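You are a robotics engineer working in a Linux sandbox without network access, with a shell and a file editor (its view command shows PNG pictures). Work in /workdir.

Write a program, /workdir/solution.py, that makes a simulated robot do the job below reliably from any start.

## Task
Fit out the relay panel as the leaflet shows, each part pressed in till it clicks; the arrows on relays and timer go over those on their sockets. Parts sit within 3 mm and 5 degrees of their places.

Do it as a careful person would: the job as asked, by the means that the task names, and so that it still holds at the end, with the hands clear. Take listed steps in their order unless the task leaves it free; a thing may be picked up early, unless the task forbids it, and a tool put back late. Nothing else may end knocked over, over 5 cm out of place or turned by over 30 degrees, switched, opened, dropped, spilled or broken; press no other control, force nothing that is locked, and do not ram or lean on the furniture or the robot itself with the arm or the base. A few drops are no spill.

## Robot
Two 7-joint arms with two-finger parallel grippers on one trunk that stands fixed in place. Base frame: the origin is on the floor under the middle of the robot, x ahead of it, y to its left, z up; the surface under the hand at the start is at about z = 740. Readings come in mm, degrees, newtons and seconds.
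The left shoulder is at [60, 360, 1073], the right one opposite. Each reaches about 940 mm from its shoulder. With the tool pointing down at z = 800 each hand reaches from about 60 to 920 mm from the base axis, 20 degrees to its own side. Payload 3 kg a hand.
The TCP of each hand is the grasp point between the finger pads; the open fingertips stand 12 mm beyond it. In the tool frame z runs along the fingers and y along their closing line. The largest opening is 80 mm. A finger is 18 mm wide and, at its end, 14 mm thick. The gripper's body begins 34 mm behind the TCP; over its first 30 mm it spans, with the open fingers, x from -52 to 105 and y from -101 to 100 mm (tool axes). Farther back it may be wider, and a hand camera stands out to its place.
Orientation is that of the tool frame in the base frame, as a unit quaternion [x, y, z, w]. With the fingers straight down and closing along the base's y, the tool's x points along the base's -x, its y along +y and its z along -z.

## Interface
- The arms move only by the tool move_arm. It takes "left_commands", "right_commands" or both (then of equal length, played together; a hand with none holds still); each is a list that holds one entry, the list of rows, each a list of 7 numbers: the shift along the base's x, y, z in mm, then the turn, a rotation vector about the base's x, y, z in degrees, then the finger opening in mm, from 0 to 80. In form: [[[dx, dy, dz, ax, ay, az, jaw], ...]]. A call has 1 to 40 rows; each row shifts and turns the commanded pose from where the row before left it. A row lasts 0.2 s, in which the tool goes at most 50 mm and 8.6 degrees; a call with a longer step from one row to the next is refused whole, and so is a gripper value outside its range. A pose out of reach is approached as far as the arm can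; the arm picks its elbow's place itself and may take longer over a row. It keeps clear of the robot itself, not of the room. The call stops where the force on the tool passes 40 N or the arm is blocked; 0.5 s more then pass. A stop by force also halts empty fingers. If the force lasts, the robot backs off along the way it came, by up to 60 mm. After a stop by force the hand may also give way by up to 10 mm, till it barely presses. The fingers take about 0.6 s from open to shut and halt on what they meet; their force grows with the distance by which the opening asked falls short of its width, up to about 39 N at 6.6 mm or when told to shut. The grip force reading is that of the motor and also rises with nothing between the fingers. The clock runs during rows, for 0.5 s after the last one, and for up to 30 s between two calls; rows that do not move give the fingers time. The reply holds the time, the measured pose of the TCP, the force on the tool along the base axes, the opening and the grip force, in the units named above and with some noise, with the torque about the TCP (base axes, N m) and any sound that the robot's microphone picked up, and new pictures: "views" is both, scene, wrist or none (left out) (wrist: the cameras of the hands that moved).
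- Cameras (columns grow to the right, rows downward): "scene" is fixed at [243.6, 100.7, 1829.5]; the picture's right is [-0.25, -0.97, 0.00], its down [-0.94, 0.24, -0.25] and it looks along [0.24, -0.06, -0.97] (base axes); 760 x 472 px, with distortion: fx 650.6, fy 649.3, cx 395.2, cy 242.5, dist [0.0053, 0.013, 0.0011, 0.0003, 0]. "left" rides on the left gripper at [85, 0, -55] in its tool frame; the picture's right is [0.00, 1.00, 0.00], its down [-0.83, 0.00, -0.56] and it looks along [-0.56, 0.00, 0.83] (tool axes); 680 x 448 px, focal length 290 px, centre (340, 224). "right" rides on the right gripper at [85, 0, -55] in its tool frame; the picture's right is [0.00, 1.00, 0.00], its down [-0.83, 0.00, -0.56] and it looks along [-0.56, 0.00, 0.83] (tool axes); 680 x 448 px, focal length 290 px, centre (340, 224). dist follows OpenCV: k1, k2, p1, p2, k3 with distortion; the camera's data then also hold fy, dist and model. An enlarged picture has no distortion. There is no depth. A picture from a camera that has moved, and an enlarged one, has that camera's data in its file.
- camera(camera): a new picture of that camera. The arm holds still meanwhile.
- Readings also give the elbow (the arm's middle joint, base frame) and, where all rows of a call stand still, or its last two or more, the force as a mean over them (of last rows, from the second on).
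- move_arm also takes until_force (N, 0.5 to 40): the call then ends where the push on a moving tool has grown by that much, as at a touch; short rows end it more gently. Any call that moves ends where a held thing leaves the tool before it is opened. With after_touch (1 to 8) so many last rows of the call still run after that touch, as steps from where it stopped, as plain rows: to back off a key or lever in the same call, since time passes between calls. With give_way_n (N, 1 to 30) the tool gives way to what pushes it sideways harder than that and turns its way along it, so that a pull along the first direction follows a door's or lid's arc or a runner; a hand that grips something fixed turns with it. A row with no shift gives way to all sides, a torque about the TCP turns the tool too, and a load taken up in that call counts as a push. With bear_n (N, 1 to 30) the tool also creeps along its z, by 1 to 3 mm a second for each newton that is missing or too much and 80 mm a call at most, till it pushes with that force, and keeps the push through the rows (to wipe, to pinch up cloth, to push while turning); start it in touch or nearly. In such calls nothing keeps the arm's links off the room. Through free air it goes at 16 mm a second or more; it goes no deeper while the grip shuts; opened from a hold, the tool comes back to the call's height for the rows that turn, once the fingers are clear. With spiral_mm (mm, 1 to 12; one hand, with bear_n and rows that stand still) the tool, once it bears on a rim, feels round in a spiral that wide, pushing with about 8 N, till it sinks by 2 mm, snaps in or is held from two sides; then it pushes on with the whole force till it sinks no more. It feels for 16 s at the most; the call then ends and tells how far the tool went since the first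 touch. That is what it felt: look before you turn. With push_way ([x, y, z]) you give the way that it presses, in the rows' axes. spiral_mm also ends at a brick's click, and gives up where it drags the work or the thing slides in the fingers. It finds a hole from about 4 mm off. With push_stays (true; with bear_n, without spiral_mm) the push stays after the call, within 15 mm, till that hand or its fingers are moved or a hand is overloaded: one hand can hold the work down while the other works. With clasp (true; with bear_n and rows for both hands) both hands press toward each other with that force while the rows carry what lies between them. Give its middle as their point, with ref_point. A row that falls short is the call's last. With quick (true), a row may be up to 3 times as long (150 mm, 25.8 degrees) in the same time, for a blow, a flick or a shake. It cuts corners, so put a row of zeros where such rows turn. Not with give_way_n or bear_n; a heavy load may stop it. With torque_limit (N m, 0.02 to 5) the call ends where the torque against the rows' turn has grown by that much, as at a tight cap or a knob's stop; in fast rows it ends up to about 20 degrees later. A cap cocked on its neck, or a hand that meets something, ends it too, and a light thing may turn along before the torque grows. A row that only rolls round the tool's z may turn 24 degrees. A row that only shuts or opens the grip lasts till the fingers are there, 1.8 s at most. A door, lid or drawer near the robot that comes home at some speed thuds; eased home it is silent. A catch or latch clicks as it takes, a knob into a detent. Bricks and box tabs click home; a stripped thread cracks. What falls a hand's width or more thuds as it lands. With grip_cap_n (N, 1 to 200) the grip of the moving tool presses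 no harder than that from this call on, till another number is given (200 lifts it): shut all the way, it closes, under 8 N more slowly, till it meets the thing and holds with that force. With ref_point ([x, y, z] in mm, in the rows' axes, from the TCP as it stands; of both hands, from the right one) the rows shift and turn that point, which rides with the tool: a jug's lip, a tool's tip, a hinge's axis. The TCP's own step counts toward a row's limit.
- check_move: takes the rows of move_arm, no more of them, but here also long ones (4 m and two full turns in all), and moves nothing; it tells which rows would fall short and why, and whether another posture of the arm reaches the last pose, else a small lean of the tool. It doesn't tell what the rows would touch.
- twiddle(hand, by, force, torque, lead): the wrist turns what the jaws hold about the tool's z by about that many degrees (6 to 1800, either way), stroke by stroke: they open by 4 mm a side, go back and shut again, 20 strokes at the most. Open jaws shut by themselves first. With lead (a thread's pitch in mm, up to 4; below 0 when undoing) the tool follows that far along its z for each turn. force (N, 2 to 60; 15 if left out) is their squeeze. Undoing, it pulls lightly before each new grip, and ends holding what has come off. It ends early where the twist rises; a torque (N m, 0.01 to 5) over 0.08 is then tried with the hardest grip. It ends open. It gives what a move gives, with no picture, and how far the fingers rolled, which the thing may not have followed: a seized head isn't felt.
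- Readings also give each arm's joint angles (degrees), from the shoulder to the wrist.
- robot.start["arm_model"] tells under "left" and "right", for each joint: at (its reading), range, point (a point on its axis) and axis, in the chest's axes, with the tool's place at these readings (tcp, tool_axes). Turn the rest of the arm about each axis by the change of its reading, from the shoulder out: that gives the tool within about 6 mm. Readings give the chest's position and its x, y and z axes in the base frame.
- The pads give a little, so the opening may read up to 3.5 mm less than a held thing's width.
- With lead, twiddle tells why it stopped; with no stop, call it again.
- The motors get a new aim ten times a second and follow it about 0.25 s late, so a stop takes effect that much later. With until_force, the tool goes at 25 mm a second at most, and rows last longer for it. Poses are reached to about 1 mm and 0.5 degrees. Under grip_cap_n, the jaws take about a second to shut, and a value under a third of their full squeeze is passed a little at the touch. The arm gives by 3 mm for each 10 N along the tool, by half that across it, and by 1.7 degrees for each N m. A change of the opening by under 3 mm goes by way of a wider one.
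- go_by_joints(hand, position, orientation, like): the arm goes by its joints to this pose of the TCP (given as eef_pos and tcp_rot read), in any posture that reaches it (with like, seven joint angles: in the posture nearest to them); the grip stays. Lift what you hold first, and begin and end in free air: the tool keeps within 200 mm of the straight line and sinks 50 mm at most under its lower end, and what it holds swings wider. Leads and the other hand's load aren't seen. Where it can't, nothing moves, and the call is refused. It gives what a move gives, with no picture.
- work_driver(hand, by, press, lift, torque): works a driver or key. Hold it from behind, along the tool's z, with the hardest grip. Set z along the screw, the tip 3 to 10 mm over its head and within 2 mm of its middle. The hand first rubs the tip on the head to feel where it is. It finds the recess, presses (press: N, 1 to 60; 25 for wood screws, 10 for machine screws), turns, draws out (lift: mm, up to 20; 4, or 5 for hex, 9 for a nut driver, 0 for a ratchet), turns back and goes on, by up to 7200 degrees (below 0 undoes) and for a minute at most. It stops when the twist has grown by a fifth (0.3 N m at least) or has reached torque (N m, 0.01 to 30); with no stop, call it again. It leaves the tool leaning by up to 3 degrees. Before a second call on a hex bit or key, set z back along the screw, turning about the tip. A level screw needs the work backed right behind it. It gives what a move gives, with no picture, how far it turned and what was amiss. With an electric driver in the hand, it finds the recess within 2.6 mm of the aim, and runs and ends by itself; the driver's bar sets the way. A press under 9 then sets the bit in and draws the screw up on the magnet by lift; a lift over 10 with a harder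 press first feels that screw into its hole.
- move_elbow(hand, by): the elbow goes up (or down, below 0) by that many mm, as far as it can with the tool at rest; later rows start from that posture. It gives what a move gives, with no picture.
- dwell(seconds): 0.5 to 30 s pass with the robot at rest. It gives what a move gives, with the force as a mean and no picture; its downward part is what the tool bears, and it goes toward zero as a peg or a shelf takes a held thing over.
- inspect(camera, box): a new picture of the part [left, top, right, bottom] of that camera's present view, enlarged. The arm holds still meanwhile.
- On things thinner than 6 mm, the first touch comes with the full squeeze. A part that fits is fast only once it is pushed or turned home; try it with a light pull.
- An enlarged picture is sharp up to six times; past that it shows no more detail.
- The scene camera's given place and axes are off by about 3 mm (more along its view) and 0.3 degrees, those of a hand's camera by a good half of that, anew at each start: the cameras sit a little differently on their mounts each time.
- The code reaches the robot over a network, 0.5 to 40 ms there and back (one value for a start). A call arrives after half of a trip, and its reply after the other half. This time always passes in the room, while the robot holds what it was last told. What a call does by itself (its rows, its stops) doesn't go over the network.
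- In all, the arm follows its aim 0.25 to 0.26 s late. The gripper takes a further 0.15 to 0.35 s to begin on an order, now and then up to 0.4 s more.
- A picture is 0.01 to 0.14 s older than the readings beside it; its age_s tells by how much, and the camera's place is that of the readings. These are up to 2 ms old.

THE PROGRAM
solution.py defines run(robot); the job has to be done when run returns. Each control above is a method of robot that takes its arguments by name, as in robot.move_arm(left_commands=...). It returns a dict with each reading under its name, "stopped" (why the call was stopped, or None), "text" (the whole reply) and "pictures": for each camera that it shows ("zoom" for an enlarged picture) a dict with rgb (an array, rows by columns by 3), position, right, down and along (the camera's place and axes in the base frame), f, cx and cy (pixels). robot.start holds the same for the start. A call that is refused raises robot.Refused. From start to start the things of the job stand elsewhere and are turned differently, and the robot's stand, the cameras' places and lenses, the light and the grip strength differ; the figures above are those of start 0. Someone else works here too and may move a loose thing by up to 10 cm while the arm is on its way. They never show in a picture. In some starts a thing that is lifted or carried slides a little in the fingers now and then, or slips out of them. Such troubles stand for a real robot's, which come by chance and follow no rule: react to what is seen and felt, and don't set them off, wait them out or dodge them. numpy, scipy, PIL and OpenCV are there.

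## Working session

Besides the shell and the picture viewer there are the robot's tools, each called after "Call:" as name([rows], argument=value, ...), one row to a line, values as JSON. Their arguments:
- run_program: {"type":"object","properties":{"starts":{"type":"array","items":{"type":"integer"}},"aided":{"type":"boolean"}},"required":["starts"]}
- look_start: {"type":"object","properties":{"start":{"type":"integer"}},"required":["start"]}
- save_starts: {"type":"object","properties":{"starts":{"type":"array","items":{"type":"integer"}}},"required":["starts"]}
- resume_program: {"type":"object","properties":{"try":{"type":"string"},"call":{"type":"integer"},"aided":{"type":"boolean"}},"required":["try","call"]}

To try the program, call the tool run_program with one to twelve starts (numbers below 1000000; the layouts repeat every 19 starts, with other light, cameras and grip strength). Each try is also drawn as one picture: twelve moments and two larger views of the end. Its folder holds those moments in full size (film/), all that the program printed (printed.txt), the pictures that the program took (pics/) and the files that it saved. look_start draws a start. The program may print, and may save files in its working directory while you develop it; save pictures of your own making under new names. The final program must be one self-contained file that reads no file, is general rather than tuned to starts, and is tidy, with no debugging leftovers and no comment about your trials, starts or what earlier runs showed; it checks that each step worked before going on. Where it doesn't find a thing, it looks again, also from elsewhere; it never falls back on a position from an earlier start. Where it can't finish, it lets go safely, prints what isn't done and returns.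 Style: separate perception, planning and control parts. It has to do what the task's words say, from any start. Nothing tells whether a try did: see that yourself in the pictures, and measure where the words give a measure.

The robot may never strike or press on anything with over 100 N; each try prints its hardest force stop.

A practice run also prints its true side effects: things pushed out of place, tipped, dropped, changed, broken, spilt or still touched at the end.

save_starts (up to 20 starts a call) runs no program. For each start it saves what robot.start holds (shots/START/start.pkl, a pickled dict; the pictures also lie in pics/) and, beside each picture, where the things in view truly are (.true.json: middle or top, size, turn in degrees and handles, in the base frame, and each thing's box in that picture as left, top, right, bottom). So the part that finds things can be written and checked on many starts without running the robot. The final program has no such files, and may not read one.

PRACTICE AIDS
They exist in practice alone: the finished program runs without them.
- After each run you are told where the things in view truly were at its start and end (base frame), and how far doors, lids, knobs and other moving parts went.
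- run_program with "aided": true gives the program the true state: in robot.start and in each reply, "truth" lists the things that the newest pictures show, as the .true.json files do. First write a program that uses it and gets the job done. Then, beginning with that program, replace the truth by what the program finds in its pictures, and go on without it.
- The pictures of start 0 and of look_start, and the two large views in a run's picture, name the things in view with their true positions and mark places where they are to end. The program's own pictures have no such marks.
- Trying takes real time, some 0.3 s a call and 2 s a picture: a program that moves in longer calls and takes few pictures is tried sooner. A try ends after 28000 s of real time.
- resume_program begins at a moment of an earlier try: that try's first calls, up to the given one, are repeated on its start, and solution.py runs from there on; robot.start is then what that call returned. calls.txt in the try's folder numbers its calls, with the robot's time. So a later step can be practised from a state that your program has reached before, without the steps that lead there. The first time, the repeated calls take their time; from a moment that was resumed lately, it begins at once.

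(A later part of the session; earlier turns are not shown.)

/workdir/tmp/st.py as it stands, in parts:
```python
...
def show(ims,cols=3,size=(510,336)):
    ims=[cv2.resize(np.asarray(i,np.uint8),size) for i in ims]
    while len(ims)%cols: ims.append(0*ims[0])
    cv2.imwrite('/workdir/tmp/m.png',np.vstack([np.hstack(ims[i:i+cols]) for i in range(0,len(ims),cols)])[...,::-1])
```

Call:
run_program(starts=[100,101,102,103,104,105,106,107,108,109,110,111])

```text
start 100: the program ran to its end; ended at 1230 s after 741 calls; force stops 0; side effects: none; picture: runs/025_start100/film.png
truly, at the start (base frame, mm): relay panel middle [515.0, 43.0, 759.0], turned -92.0 degrees; cartridge fuse middle [550.0, 301.0, 757.0], turned 117.0 degrees; cartridge fuse middle [387.0, 197.0, 747.0], turned 14.0 degrees; cartridge fuse middle [606.0, 236.0, 747.0], turned 61.0 degrees; fuse cover middle [525.0, 437.0, 773.0], turned -108.0 degrees; amber relay middle [632.0, -147.0, 771.0], turned -141.0 degrees; amber relay middle [382.0, -235.0, 781.0], turned 58.0 degrees; amber relay middle [338.0, -79.0, 757.0], turned 35.0 degrees; blue timer middle [325.0, -12.0, 774.0], turned -168.0 degrees; green terminal plug middle [461.0, -374.0, 747.0], turned -161.0 degrees; orange terminal plug middle [545.0, -327.0, 764.0], turned 43.0 degrees; relay board middle [474.0, -240.0, 752.0], turned -90.0 degrees; relay panel leaflet middle [778.0, -7.0, 873.0], turned -89.0 degrees; fuse board middle [474.0, 320.0, 750.0], turned -90.0 degrees
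truly, at the end (base frame, mm): relay panel middle [514.0, 44.0, 759.0], turned -92.0 degrees; cartridge fuse middle [518.0, 139.0, 773.0], turned -92.0 degrees; cartridge fuse middle [485.0, 140.0, 773.0], turned 88.0 degrees; cartridge fuse middle [551.0, 138.0, 773.0], turned 88.0 degrees; fuse cover middle [518.0, 140.0, 779.0], turned -92.0 degrees; amber relay middle [549.0, 52.0, 787.0], turned -92.0 degrees; amber relay middle [546.0, -12.0, 787.0], turned -92.0 degrees; amber relay middle [481.0, 55.0, 787.0], turned -92.0 degrees; blue timer middle [478.0, -9.0, 789.0], turned -92.0 degrees; green terminal plug middle [540.0, -74.0, 768.0], turned -92.0 degrees; orange terminal plug middle [480.0, -71.0, 767.0], turned -92.0 degrees
middle fuse: home
back fuse: things do not lie as they did
back fuse: home
front fuse: home
fuse cover: home
relay K1: home
relay K2: home
relay K3: home
timer: home
green plug X1: home
orange plug X2: home
All parts are home.

start 101: the program ran to its end; ended at 1115 s after 635 calls; force stops 0; side effects: none; picture: runs/025_start101/film.png
truly, at the start (base frame, mm): relay panel middle [497.0, 91.0, 759.0], turned -164.0 degrees; cartridge fuse middle [620.0, 261.0, 747.0], turned 108.0 degrees; cartridge fuse middle [334.0, 265.0, 747.0], turned 124.0 degrees; cartridge fuse middle [419.0, 273.0, 757.0], turned -173.0 degrees; fuse cover middle [352.0, 375.0, 775.0], turned 77.0 degrees; amber relay middle [567.0, -92.0, 757.0], turned 163.0 degrees; amber relay middle [557.0, -334.0, 781.0], turned -53.0 degrees; amber relay middle [350.0, -118.0, 771.0], turned 0.0 degrees; blue timer middle [532.0, -64.0, 774.0], turned -119.0 degrees; green terminal plug middle [520.0, -204.0, 764.0],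 turned -48.0 degrees; orange terminal plug middle [571.0, -204.0, 764.0], turned 129.0 degrees; fuse board middle [474.0, 320.0, 750.0], turned -90.0 degrees; relay board middle [474.0, -240.0, 752.0], turned -90.0 degrees; relay panel leaflet middle [818.0, 54.0, 873.0], turned -97.0 degrees
truly, at the end (base frame, mm): relay panel middle [496.0, 90.0, 759.0], turned -164.0 degrees; cartridge fuse middle [598.0, 85.0, 773.0], turned 16.0 degrees; cartridge fuse middle [580.0, 149.0, 773.0], turned -164.0 degrees; cartridge fuse middle [589.0, 117.0, 773.0], turned -164.0 degrees; fuse cover middle [588.0, 117.0, 779.0], turned -164.0 degrees; amber relay middle [496.0, 126.0, 787.0], turned -164.0 degrees; amber relay middle [515.0, 60.0, 787.0], turned -164.0 degrees; amber relay middle [453.0, 43.0, 787.0], turned -164.0 degrees; blue timer middle [435.0, 108.0, 789.0], turned -164.0 degrees; green terminal plug middle [393.0, 30.0, 767.0], turned -164.0 degrees; orange terminal plug middle [376.0, 87.0, 767.0], turned -164.0 degrees
middle fuse: home
back fuse: home
front fuse: home
fuse cover: home
relay K1: home
relay K2: home
relay K3: home
timer: home
green plug X1: home
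orange plug X2: home
All parts are home.

start 102: the program ran to its end; ended at 980 s after 598 calls; force stops 0; side effects: none; picture: runs/025_start102/film.png
truly, at the start (base frame, mm): relay panel middle [670.0, -21.0, 759.0], turned -101.0 degrees; cartridge fuse middle [687.0, 251.0, 757.0], turned -79.0 degrees; cartridge fuse middle [466.0, 9.0, 747.0], turned 128.0 degrees; cartridge fuse middle [452.0, 131.0, 747.0], turned 162.0 degrees; fuse cover middle [546.0, 348.0, 775.0], turned -119.0 degrees; amber relay middle [413.0, -234.0, 771.0], turned -19.0 degrees; amber relay middle [483.0, -123.0, 771.0], turned -34.0 degrees; amber relay middle [759.0, -256.0, 757.0], turned -101.0 degrees; blue timer middle [526.0, -398.0, 784.0], turned 42.0 degrees; green terminal plug middle [633.0, -392.0, 764.0], turned 164.0 degrees; orange terminal plug middle [432.0, -174.0, 755.0], turned -106.0 degrees; relay board middle [580.0, -313.0, 752.0], turned -88.0 degrees; fuse board middle [600.0, 285.0, 750.0], turned -91.0 degrees; relay panel leaflet middle [900.0, -94.0, 873.0], turned -93.0 degrees
truly, at the end (base frame, mm): relay panel middle [670.0, -21.0, 759.0], turned -101.0 degrees; cartridge fuse middle [656.0, 80.0, 773.0], turned 79.0 degrees; cartridge fuse middle [721.0, 67.0, 773.0], turned 79.0 degrees; cartridge fuse middle [688.0, 73.0, 773.0], turned 79.0 degrees; fuse cover middle [688.0, 74.0, 779.0], turned -101.0 degrees; amber relay middle [694.0, -80.0, 787.0], turned -100.0 degrees; amber relay middle [706.0, -17.0, 787.0], turned -101.0 degrees; amber relay middle [639.0, -5.0, 787.0], turned -101.0 degrees; blue timer middle [627.0, -67.0, 789.0], turned -101.0 degrees; green terminal plug middle [678.0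, -140.0, 768.0], turned -101.0 degrees; orange terminal plug middle [619.0, -129.0, 768.0], turned -101.0 degrees
middle fuse: home
back fuse: home
front fuse: home
fuse cover: home
relay K1: home
relay K2: home
relay K3: home
timer: home
green plug X1: home
orange plug X2: home
All parts are home.

start 103: the program ran to its end; ended at 1061 s after 654 calls; force stops 0; side effects: none; picture: runs/025_start103/film.png
truly, at the start (base frame, mm): relay panel middle [607.0, 48.0, 759.0], turned -89.0 degrees; cartridge fuse middle [727.0, 102.0, 747.0], turned 12.0 degrees; cartridge fuse middle [654.0, 376.0, 757.0], turned -65.0 degrees; cartridge fuse middle [500.0, 250.0, 757.0], turned 125.0 degrees; fuse cover middle [463.0, 414.0, 773.0], turned -95.0 degrees; amber relay middle [590.0, -327.0, 781.0], turned 4.0 degrees; amber relay middle [462.0, -62.0, 771.0], turned 10.0 degrees; amber relay middle [490.0, -8.0, 771.0], turned -69.0 degrees; blue timer middle [422.0, -202.0, 774.0], turned -177.0 degrees; green terminal plug middle [694.0, -289.0, 764.0], turned 114.0 degrees; orange terminal plug middle [413.0, -28.0, 755.0], turned 138.0 degrees; fuse board middle [580.0, 341.0, 750.0], turned -87.0 degrees; relay board middle [608.0, -260.0, 752.0], turned -104.0 degrees; relay panel leaflet middle [916.0, -33.0, 873.0], turned -87.0 degrees
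truly, at the end (base frame, mm): relay panel middle [607.0, 49.0, 759.0], turned -89.0 degrees; cartridge fuse middle [605.0, 144.0, 773.0], turned 91.0 degrees; cartridge fuse middle [638.0, 145.0, 773.0], turned -89.0 degrees; cartridge fuse middle [572.0, 143.0, 773.0], turned 91.0 degrees; fuse cover middle [605.0, 144.0, 779.0], turned -89.0 degrees; amber relay middle [573.0, 58.0, 787.0], turned -89.0 degrees; amber relay middle [643.0, -5.0, 787.0], turned -88.0 degrees; amber relay middle [641.0, 59.0, 787.0], turned -89.0 degrees; blue timer middle [575.0, -6.0, 789.0], turned -89.0 degrees; green terminal plug middle [640.0, -67.0, 767.0], turned -88.0 degrees; orange terminal plug middle [580.0, -68.0, 768.0], turned -89.0 degrees
middle fuse: home
back fuse: home
front fuse: home
fuse cover: home
relay K1: home
relay K2: home
relay K3: home
timer: home
green plug X1: the part left the fingers on the way
The green plug is out of the fingers.
green plug X1: home
orange plug X2: home
All parts are home.

start 104: the program ran to its end; ended at 932 s after 573 calls; force stops 0; side effects: none; picture: runs/025_start104/film.png
truly, at the start (base frame, mm): relay panel middle [632.0, 44.0, 759.0], turned -99.0 degrees; cartridge fuse middle [504.0, 72.0, 747.0], turned -94.0 degrees; cartridge fuse middle [508.0, 399.0, 757.0], turned -102.0 degrees; cartridge fuse middle [687.0, 314.0, 757.0], turned 95.0 degrees; fuse cover middle [600.0, 441.0, 773.0], turned 37.0 degrees; amber relay middle [591.0, -261.0, 774.0], turned 177.0 degrees; amber relay middle [581.0, -328.0, 781.0], turned 152.0 degrees; amber relay middle [493.0, -299.0, 781.0], turned 108.0 degrees; blue timer middle [727.0, -227.0, 774.0], turned -141.0 degrees; green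 terminal plug middle [436.0, -20.0, 754.0], turned 169.0 degrees; orange terminal plug middle [440.0, -334.0, 755.0], turned -103.0 degrees; relay board middle [574.0, -240.0, 752.0], turned -90.0 degrees; fuse board middle [574.0, 320.0, 750.0], turned -90.0 degrees; relay panel leaflet middle [876.0, 42.0, 873.0], turned -91.0 degrees
truly, at the end (base frame, mm): relay panel middle [632.0, 44.0, 759.0], turned -99.0 degrees; cartridge fuse middle [680.0, 133.0, 773.0], turned -99.0 degrees; cartridge fuse middle [615.0, 144.0, 773.0], turned -99.0 degrees; cartridge fuse middle [647.0, 138.0, 773.0], turned 81.0 degrees; fuse cover middle [647.0, 138.0, 778.0], turned 81.0 degrees; amber relay middle [600.0, 59.0, 787.0], turned -99.0 degrees; amber relay middle [667.0, 48.0, 787.0], turned -100.0 degrees; amber relay middle [657.0, -15.0, 787.0], turned -99.0 degrees; blue timer middle [590.0, -4.0, 789.0], turned -99.0 degrees; green terminal plug middle [644.0, -76.0, 768.0], turned -99.0 degrees; orange terminal plug middle [584.0, -66.0, 768.0], turned -99.0 degrees
middle fuse: home
back fuse: home
front fuse: home
fuse cover: home
relay K1: home
relay K2: home
relay K3: home
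timer: home
green plug X1: home
orange plug X2: home
All parts are home.

start 105: the program ran to its end; ended at 957 s after 610 calls; force stops 0; side effects: none; picture: runs/025_start105/film.png
truly, at the start (base frame, mm): relay panel middle [634.0, -15.0, 759.0], turned -89.0 degrees; cartridge fuse middle [765.0, 88.0, 747.0], turned 125.0 degrees; cartridge fuse middle [460.0, 74.0, 747.0], turned 54.0 degrees; cartridge fuse middle [582.0, 190.0, 757.0], turned 103.0 degrees; fuse cover middle [764.0, 233.0, 772.0], turned -23.0 degrees; amber relay middle [641.0, -388.0, 781.0], turned 66.0 degrees; amber relay middle [779.0, -221.0, 771.0], turned 84.0 degrees; amber relay middle [526.0, -348.0, 781.0], turned 122.0 degrees; blue timer middle [751.0, -304.0, 774.0], turned -26.0 degrees; green terminal plug middle [502.0, -68.0, 754.0], turned -50.0 degrees; orange terminal plug middle [479.0, -324.0, 755.0], turned 96.0 degrees; relay board middle [624.0, -290.0, 752.0], turned -90.0 degrees; fuse board middle [617.0, 275.0, 750.0], turned -88.0 degrees
truly, at the end (base frame, mm): relay panel middle [634.0, -15.0, 759.0], turned -89.0 degrees; cartridge fuse middle [633.0, 81.0, 773.0], turned 91.0 degrees; cartridge fuse middle [666.0, 81.0, 773.0], turned 91.0 degrees; cartridge fuse middle [600.0, 81.0, 773.0], turned 91.0 degrees; fuse cover middle [633.0, 81.0, 779.0], turned -90.0 degrees; amber relay middle [668.0, -4.0, 787.0], turned -89.0 degrees; amber relay middle [669.0, -68.0, 787.0], turned -90.0 degrees; amber relay middle [600.0, -5.0, 787.0], turned -89.0 degrees; blue timer middle [601.0, -69.0, 789.0], turned -89.0 degrees; green terminal plug middle [665.0, -130.0, 768.0], turned -90.0 degrees; orange terminal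 plug middle [605.0, -131.0, 768.0], turned -89.0 degrees
middle fuse: home
back fuse: the fingers met something above the fuse
back fuse: home
front fuse: home
fuse cover: home
relay K1: home
relay K2: home
relay K3: home
timer: home
green plug X1: things do not lie as they did
green plug X1: home
orange plug X2: home
All parts are home.

start 106: the program ran to its end; ended at 1058 s after 654 calls; force stops 0; side effects: none; picture: runs/025_start106/film.png
truly, at the start (base frame, mm): relay panel middle [640.0, -99.0, 759.0], turned -88.0 degrees; cartridge fuse middle [486.0, 51.0, 747.0], turned -100.0 degrees; cartridge fuse middle [783.0, -74.0, 747.0], turned 159.0 degrees; cartridge fuse middle [717.0, 238.0, 757.0], turned -83.0 degrees; fuse cover middle [549.0, 225.0, 775.0], turned 67.0 degrees; amber relay middle [512.0, -156.0, 757.0], turned 136.0 degrees; amber relay middle [602.0, -510.0, 771.0], turned 138.0 degrees; amber relay middle [487.0, -259.0, 757.0], turned 61.0 degrees; blue timer middle [459.0, -328.0, 774.0], turned 141.0 degrees; green terminal plug middle [779.0, -381.0, 754.0], turned 53.0 degrees; orange terminal plug middle [461.0, -397.0, 755.0], turned -145.0 degrees; relay board middle [623.0, -384.0, 752.0], turned -89.0 degrees; fuse board middle [624.0, 170.0, 750.0], turned -90.0 degrees
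truly, at the end (base frame, mm): relay panel middle [640.0, -99.0, 759.0], turned -87.0 degrees; cartridge fuse middle [669.0, -2.0, 773.0], turned -87.0 degrees; cartridge fuse middle [603.0, -4.0, 773.0], turned 93.0 degrees; cartridge fuse middle [636.0, -3.0, 773.0], turned -87.0 degrees; fuse cover middle [636.0, -3.0, 779.0], turned -87.0 degrees; amber relay middle [605.0, -90.0, 787.0], turned -87.0 degrees; amber relay middle [673.0, -87.0, 787.0], turned -87.0 degrees; amber relay middle [676.0, -151.0, 787.0], turned -87.0 degrees; blue timer middle [608.0, -154.0, 789.0], turned -87.0 degrees; green terminal plug middle [675.0, -213.0, 768.0], turned -87.0 degrees; orange terminal plug middle [615.0, -215.0, 768.0], turned -87.0 degrees
middle fuse: things do not lie as they did
middle fuse: home
back fuse: home
front fuse: home
fuse cover: home
relay K1: home
relay K2: home
relay K3: home
timer: home
green plug X1: home
orange plug X2: home
All parts are home.

start 107: the program ran to its end; ended at 1058 s after 632 calls; force stops 0; side effects: none; picture: runs/025_start107/film.png
truly, at the start (base frame, mm): relay panel middle [510.0, 84.0, 759.0], turned -88.0 degrees; cartridge fuse middle [326.0, 257.0, 747.0], turned -114.0 degrees; cartridge fuse middle [331.0, 98.0, 747.0], turned 140.0 degrees; cartridge fuse middle [390.0, 181.0, 747.0], turned -47.0 degrees; fuse cover middle [493.0, 398.0, 775.0], turned -170.0 degrees; amber relay middle [642.0, -150.0, 757.0], turned -110.0 degrees; amber relay middle [311.0, 176.0, 771.0], turned 178.0 degrees; amber relay middle [404.0, -310.0, 771.0], turned 149.0 degrees; blue timer middle [477.0, -274.0, 784.0], turned -144.0 degrees; green terminal plug middle [369.0, -59.0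, 754.0], turned 153.0 degrees; orange terminal plug middle [607.0, -220.0, 755.0], turned -122.0 degrees; relay board middle [474.0, -190.0, 752.0], turned -90.0 degrees; relay panel leaflet middle [812.0, 19.0, 873.0], turned -81.0 degrees; fuse board middle [441.0, 387.0, 750.0], turned -79.0 degrees
truly, at the end (base frame, mm): relay panel middle [509.0, 84.0, 759.0], turned -88.0 degrees; cartridge fuse middle [539.0, 182.0, 773.0], turned 92.0 degrees; cartridge fuse middle [506.0, 180.0, 773.0], turned 92.0 degrees; cartridge fuse middle [473.0, 180.0, 773.0], turned -88.0 degrees; fuse cover middle [506.0, 180.0, 779.0], turned -88.0 degrees; amber relay middle [545.0, 31.0, 787.0], turned -88.0 degrees; amber relay middle [475.0, 93.0, 787.0], turned -89.0 degrees; amber relay middle [543.0, 95.0, 787.0], turned -88.0 degrees; blue timer middle [477.0, 29.0, 789.0], turned -88.0 degrees; green terminal plug middle [542.0, -31.0, 768.0], turned -88.0 degrees; orange terminal plug middle [482.0, -32.0, 767.0], turned -89.0 degrees
middle fuse: home
back fuse: home
front fuse: home
fuse cover: home
relay K1: home
relay K2: things do not lie as they did
relay K2: home
relay K3: home
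timer: home
green plug X1: home
orange plug X2: home
All parts are home.

start 108: the program ran to its end; ended at 1114 s after 670 calls; force stops 0; side effects: none; picture: runs/025_start108/film.png
truly, at the start (base frame, mm): relay panel middle [608.0, 26.0, 759.0], turned 11.0 degrees; cartridge fuse middle [428.0, 201.0, 747.0], turned -18.0 degrees; cartridge fuse middle [410.0, 90.0, 747.0], turned -146.0 degrees; cartridge fuse middle [537.0, 370.0, 757.0], turned -6.0 degrees; fuse cover middle [654.0, 379.0, 775.0], turned -5.0 degrees; amber relay middle [410.0, -157.0, 771.0], turned 78.0 degrees; amber relay middle [432.0, -274.0, 771.0], turned -86.0 degrees; amber relay middle [591.0, -374.0, 781.0], turned -40.0 degrees; blue timer middle [716.0, -277.0, 774.0], turned -172.0 degrees; green terminal plug middle [665.0, -170.0, 747.0], turned -172.0 degrees; orange terminal plug middle [460.0, -124.0, 755.0], turned -72.0 degrees; fuse board middle [602.0, 279.0, 750.0], turned -87.0 degrees; relay board middle [574.0, -290.0, 752.0], turned -90.0 degrees; relay panel leaflet middle [912.0, -64.0, 873.0], turned -89.0 degrees
truly, at the end (base frame, mm): relay panel middle [607.0, 26.0, 759.0], turned 11.0 degrees; cartridge fuse middle [520.0, -24.0, 773.0], turned -169.0 degrees; cartridge fuse middle [507.0, 40.0, 773.0], turned 11.0 degrees; cartridge fuse middle [514.0, 8.0, 773.0], turned 11.0 degrees; fuse cover middle [513.0, 8.0, 779.0], turned 11.0 degrees; amber relay middle [591.0, 58.0, 787.0], turned 11.0 degrees; amber relay middle [654.0, 70.0, 787.0], turned 11.0 degrees; amber relay middle [604.0, -9.0, 787.0], turned 11.0 degrees; blue timer middle [667.0, 3.0, 789.0], turned 11.0 degrees; green terminal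 plug middle [716.0, 78.0, 768.0], turned 11.0 degrees; orange terminal plug middle [727.0, 19.0, 768.0], turned 11.0 degrees
middle fuse: home
back fuse: home
front fuse: home
fuse cover: home
relay K1: home
relay K2: home
relay K3: home
timer: home
green plug X1: things do not lie as they did
green plug X1: home
orange plug X2: home
All parts are home.

start 109: the program ran to its end; ended at 929 s after 584 calls; force stops 0; side effects: none; picture: runs/025_start109/film.png
truly, at the start (base frame, mm): relay panel middle [665.0, -91.0, 759.0], turned 173.0 degrees; cartridge fuse middle [743.0, 60.0, 747.0], turned 179.0 degrees; cartridge fuse middle [532.0, 86.0, 747.0], turned 125.0 degrees; cartridge fuse middle [530.0, 172.0, 747.0], turned -108.0 degrees; fuse cover middle [729.0, 212.0, 775.0], turned -80.0 degrees; amber relay middle [795.0, -281.0, 771.0], turned 76.0 degrees; amber relay middle [635.0, -382.0, 781.0], turned 70.0 degrees; amber relay middle [511.0, -288.0, 771.0], turned 22.0 degrees; blue timer middle [779.0, -411.0, 784.0], turned -85.0 degrees; green terminal plug middle [603.0, -254.0, 754.0], turned -124.0 degrees; orange terminal plug middle [507.0, -399.0, 755.0], turned -81.0 degrees; relay board middle [674.0, -390.0, 752.0], turned -90.0 degrees; fuse board middle [674.0, 170.0, 750.0], turned -90.0 degrees
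truly, at the end (base frame, mm): relay panel middle [665.0, -91.0, 759.0], turned 173.0 degrees; cartridge fuse middle [764.0, -70.0, 773.0], turned -7.0 degrees; cartridge fuse middle [756.0, -136.0, 773.0], turned -7.0 degrees; cartridge fuse middle [760.0, -103.0, 773.0], turned -7.0 degrees; fuse cover middle [760.0, -103.0, 779.0], turned -7.0 degrees; amber relay middle [607.0, -118.0, 787.0], turned 173.0 degrees; amber relay middle [670.0, -126.0, 787.0], turned 173.0 degrees; amber relay middle [679.0, -59.0, 787.0], turned 173.0 degrees; blue timer middle [615.0, -51.0, 789.0], turned 173.0 degrees; green terminal plug middle [546.0, -107.0, 768.0], turned 173.0 degrees; orange terminal plug middle [553.0, -47.0, 767.0], turned 173.0 degrees
middle fuse: home
back fuse: home
front fuse: home
fuse cover: home
relay K1: home
relay K2: home
relay K3: home
timer: home
green plug X1: home
orange plug X2: home
All parts are home.

start 110: the program ran to its end; ended at 808 s after 534 calls; force stops 0; side effects: none; picture: runs/025_start110/film.png
truly, at the start (base frame, mm): relay panel middle [551.0, -14.0, 759.0], turned -87.0 degrees; cartridge fuse middle [313.0, 126.0, 747.0], turned -102.0 degrees; cartridge fuse middle [333.0, 221.0, 747.0], turned 129.0 degrees; cartridge fuse middle [595.0, 253.0, 757.0], turned 79.0 degrees; fuse cover middle [411.0, 375.0, 771.0], turned 108.0 degrees; amber relay middle [335.0, -279.0, 771.0], turned -116.0 degrees; amber relay middle [360.0, -84.0, 771.0], turned 157.0 degrees; amber relay middle [303.0, -201.0, 771.0], turned 97.0 degrees; blue timer middle [389.0, -8.0, 774.0], turned -106.0 degrees; green terminal plug middle [532.0, -364.0, 764.0], turned 5.0 degrees; orange terminal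 plug middle [499.0, -421.0, 747.0], turned 55.0 degrees; relay board middle [462.0, -291.0, 752.0], turned -92.0 degrees; fuse board middle [505.0, 270.0, 750.0], turned -88.0 degrees; relay panel leaflet middle [765.0, -28.0, 873.0], turned -94.0 degrees
truly, at the end (base frame, mm): relay panel middle [549.0, -14.0, 759.0], turned -87.0 degrees; cartridge fuse middle [544.0, 82.0, 773.0], turned -87.0 degrees; cartridge fuse middle [511.0, 81.0, 773.0], turned 93.0 degrees; cartridge fuse middle [577.0, 83.0, 773.0], turned 93.0 degrees; fuse cover middle [544.0, 82.0, 779.0], turned 93.0 degrees; amber relay middle [586.0, -66.0, 787.0], turned -87.0 degrees; amber relay middle [583.0, -2.0, 787.0], turned -87.0 degrees; amber relay middle [515.0, -5.0, 787.0], turned -87.0 degrees; blue timer middle [518.0, -69.0, 789.0], turned -87.0 degrees; green terminal plug middle [585.0, -128.0, 768.0], turned -87.0 degrees; orange terminal plug middle [525.0, -131.0, 768.0], turned -87.0 degrees
middle fuse: home
back fuse: home
front fuse: home
fuse cover: home
relay K1: home
relay K2: home
relay K3: home
timer: home
green plug X1: home
orange plug X2: home
All parts are home.

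start 111: the program ran to its end; ended at 898 s after 562 calls; force stops 0; side effects: none; picture: runs/025_start111/film.png
truly, at the start (base frame, mm): relay panel middle [517.0, -99.0, 759.0], turned -83.0 degrees; cartridge fuse middle [673.0, 112.0, 747.0], turned 114.0 degrees; cartridge fuse middle [383.0, 69.0, 747.0], turned 119.0 degrees; cartridge fuse middle [444.0, 258.0, 757.0], turned 81.0 degrees; fuse cover middle [571.0, 286.0, 773.0], turned 69.0 degrees; amber relay middle [360.0, -292.0, 771.0], turned -46.0 degrees; amber relay middle [366.0, -438.0, 771.0], turned -160.0 degrees; amber relay middle [533.0, -293.0, 781.0], turned -34.0 degrees; blue timer middle [637.0, -335.0, 784.0], turned 65.0 degrees; green terminal plug middle [510.0, -519.0, 747.0], turned 16.0 degrees; orange terminal plug middle [548.0, -465.0, 764.0], turned -54.0 degrees; relay board middle [524.0, -390.0, 752.0], turned -90.0 degrees; fuse board middle [524.0, 170.0, 750.0], turned -90.0 degrees
truly, at the end (base frame, mm): relay panel middle [516.0, -99.0, 759.0], turned -83.0 degrees; cartridge fuse middle [505.0, -4.0, 773.0], turned 97.0 degrees; cartridge fuse middle [538.0, 0.0, 773.0], turned 97.0 degrees; cartridge fuse middle [472.0, -8.0, 773.0], turned 97.0 degrees; fuse cover middle [505.0, -3.0, 779.0], turned -83.0 degrees; amber relay middle [549.0, -85.0, 787.0], turned -83.0 degrees; amber relay middle [481.0, -93.0, 787.0], turned -83.0 degrees; amber relay middle [557.0, -148.0, 787.0], turned -83.0 degrees; blue timer middle [489.0, -156.0, 789.0], turned -83.0 degrees; green terminal plug middle [560.0, -210.0, 767.0], turned -82.0 degrees; orange terminal plug middle [501.0, -218.0, 767.0], turned -83.0 degrees
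middle fuse: things do not lie as they did
middle fuse: home
back fuse: home
front fuse: home
fuse cover: home
relay K1: home
relay K2: home
relay K3: home
timer: home
green plug X1: home
orange plug X2: home
All parts are home.
```

```bash
cd /workdir; ls runs/025_start103 runs/025_start103/film; head -c 600 runs/025_start103/calls.txt; python3 - <<'E'
from PIL import Image
im=Image.open('/workdir/runs/025_start103/film.png'); print(im.size)
E
```

```text
runs/025_start103:
calls.txt
film
film.png
pics
printed.txt
solution.py

runs/025_start103/film:
00_0s.png
01_37s.png
02_96s.png
03_124s.png
04_175s.png
05_250s.png
06_347s.png
07_486s.png
08_670s.png
09_794s.png
10_929s.png
11_1061s.png
1 1.4 s move_arm
2 4.0 s move_arm
3 5.3 s move_arm
4 7.4 s move_arm
5 9.6 s move_arm
6 11.9 s move_arm
7 11.9 s camera
8 14.1 s move_arm
9 14.2 s camera
10 15.5 s go_by_joints
11 17.6 s move_arm
12 17.6 s camera
13 19.8 s move_arm
14 19.9 s camera
15 21.8 s move_arm
16 23.8 s move_arm
17 26.3 s move_arm
18 26.4 s camera
19 28.5 s move_arm
20 28.6 s camera
21 30.7 s move_arm
22 30.8 s camera
23 32.9 s move_arm
24 33.0 s camera
25 34.9 s move_arm
26 36.9 s move_arm
27 66.9 s check_move
28 69.3 s move_arm
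29 71.4 s move_arm
30 72.8 s go_by_joints
31 74.9 s move_arm
32 74.9 s inspect
33 75.2 s che(1280, 1000)
```

View /workdir/runs/025_start103/film.png

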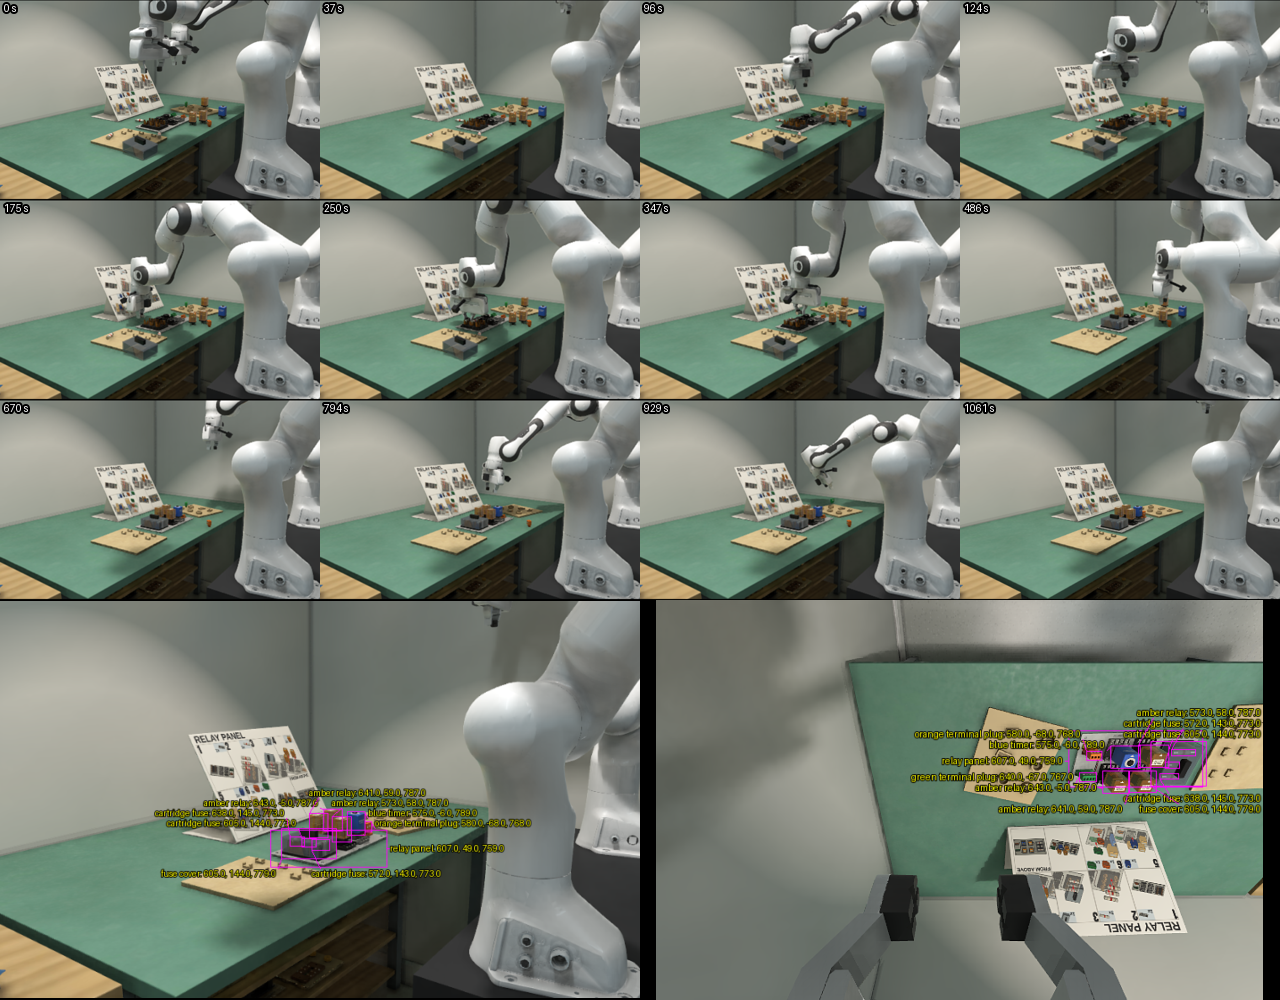

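```bash
cd /workdir; cat > tmp/chk.py <<'E'
import numpy as np,sys
S={'f':[(-96,0,773),(-96,33,773),(-96,-33,773)],'c':[(-96,0,779.3)],'r':[(-10,34,787),(54,34,787),(-10,-34,787)],'t':[(54,-34,789.3)],'g':[(116,30,768.3)],'o':[(116,-30,768.3)]}
for line in open(sys.argv[1]):
    v=line.split(); st=v[0]; px,py,pa=map(float,v[1:4]); P=np.array(v[4:],float).reshape(10,4)
    c,s=np.cos(np.radians(pa)),np.sin(np.radians(pa)); used=set(); D=[];A=[]
    for k,(x,y,z,a) in zip('fffcrrrtgo',P):
        l=np.array([c*(x-px)+s*(y-py),-s*(x-px)+c*(y-py),z]); d=np.linalg.norm(np.array(S[k])-l,axis=1); used.add((k,d.argmin())); D.append(d.min())
        m=180 if k in 'fc' else 360; A.append(abs((a-pa+m/2)%m-m/2))
    print(st,'slots',len(used),'worst mm %.1f'%max(D),'worst deg %.0f'%max(A))
E
cat > tmp/end025.txt <<'E'
100 514 44 -92 518 139 773 -92 485 140 773 88 551 138 773 88 518 140 779 -92 549 52 787 -92 546 -12 787 -92 481 55 787 -92 478 -9 789 -92 540 -74 768 -92 480 -71 767 -92
101 496 90 -164 598 85 773 16 580 149 773 -164 589 117 773 -164 588 117 779 -164 496 126 787 -164 515 60 787 -164 453 43 787 -164 435 108 789 -164 393 30 767 -164 376 87 767 -164
102 670 -21 -101 656 80 773 79 721 67 773 79 688 73 773 79 688 74 779 -101 694 -80 787 -100 706 -17 787 -101 639 -5 787 -101 627 -67 789 -101 678 -140 768 -101 619 -129 768 -101
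103 607 49 -89 605 144 773 91 638 145 773 -89 572 143 773 91 605 144 779 -89 573 58 787 -89 643 -5 787 -88 641 59 787 -89 575 -6 789 -89 640 -67 767 -88 580 -68 768 -89
104 632 44 -99 680 133 773 -99 615 144 773 -99 647 138 773 81 647 138 778 81 600 59 787 -99 667 48 787 -100 657 -15 787 -99 590 -4 789 -99 644 -76 768 -99 584 -66 768 -99
105 634 -15 -89 633 81 773 91 666 81 773 91 600 81 773 91 633 81 779 -90 668 -4 787 -89 669 -68 787 -90 600 -5 787 -89 601 -69 789 -89 665 -130 768 -90 605 -131 768 -89
106 640 -99 -87 669 -2 773 -87 603 -4 773 93 636 -3 773 -87 636 -3 779 -87 605 -90 787 -87 673 -87 787 -87 676 -151 787 -87 608 -154 789 -87 675 -213 768 -87 615 -215 768 -87
107 509 84 -88 539 182 773 92 506 180 773 92 473 180 773 -88 506 180 779 -88 545 31 787 -88 475 93 787 -89 543 95 787 -88 477 29 789 -88 542 -31 768 -88 482 -32 767 -89
108 607 26 11 520 -24 773 -169 507 40 773 11 514 8 773 11 513 8 779 11 591 58 787 11 654 70 787 11 604 -9 787 11 667 3 789 11 716 78 768 11 727 19 768 11
109 665 -91 173 764 -70 773 -7 756 -136 773 -7 760 -103 773 -7 760 -103 779 -7 607 -118 787 173 670 -126 787 173 679 -59 787 173 615 -51 789 173 546 -107 768 173 553 -47 767 173
110 549 -14 -87 544 82 773 -87 511 81 773 93 577 83 773 93 544 82 779 93 586 -66 787 -87 583 -2 787 -87 515 -5 787 -87 518 -69 789 -87 585 -128 768 -87 525 -131 768 -87
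111 516 -99 -83 505 -4 773 97 538 0 773 97 472 -8 773 97 505 -3 779 -83 549 -85 787 -83 481 -93 787 -83 557 -148 787 -83 489 -156 789 -83 560 -210 767 -82 501 -218 767 -83
E
python3 tmp/chk.py tmp/end025.txt; ls runs/025_start103/pics | tail -8; cat > tmp/ends.py <<'E'
import glob,sys,cv2,numpy as np
ims=[]
for d in sorted(glob.glob(f'/workdir/runs/{sys.argv[1]}_*')):
    im=cv2.imread(d+'/film.png')[600:1000,656:1264]
    f=sorted(glob.glob(d+'/film/*.png'))[-1]; im=cv2.imread(f); h,w=im.shape[:2]
    im=cv2.resize(im[int(.28*h):int(.83*h),int(.2*w):int(.75*w)],(400,250)); cv2.putText(im,d[-3:],(5,20),0,0.7,(0,255,255),2); ims.append(im)
while len(ims)%4: ims.append(0*ims[0])
cv2.imwrite('/workdir/tmp/m.png',np.vstack([np.hstack(ims[i:i+4]) for i in range(0,len(ims),4)]))
E
python3 tmp/ends.py 025
```

```text
100 slots 10 worst mm 1.3 worst deg 0
101 slots 10 worst mm 1.6 worst deg 0
102 slots 10 worst mm 1.1 worst deg 1
103 slots 10 worst mm 1.7 worst deg 1
104 slots 10 worst mm 1.5 worst deg 1
105 slots 10 worst mm 1.2 worst deg 1
106 slots 10 worst mm 1.8 worst deg 0
107 slots 10 worst mm 1.9 worst deg 1
108 slots 10 worst mm 1.3 worst deg 0
109 slots 10 worst mm 1.4 worst deg 0
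110 slots 10 worst mm 0.9 worst deg 0
111 slots 10 worst mm 1.5 worst deg 1
693_right.json
693_right.png
697_zoom.json
697_zoom.png
698_right.json
698_right.png
704_zoom.json
704_zoom.png
```

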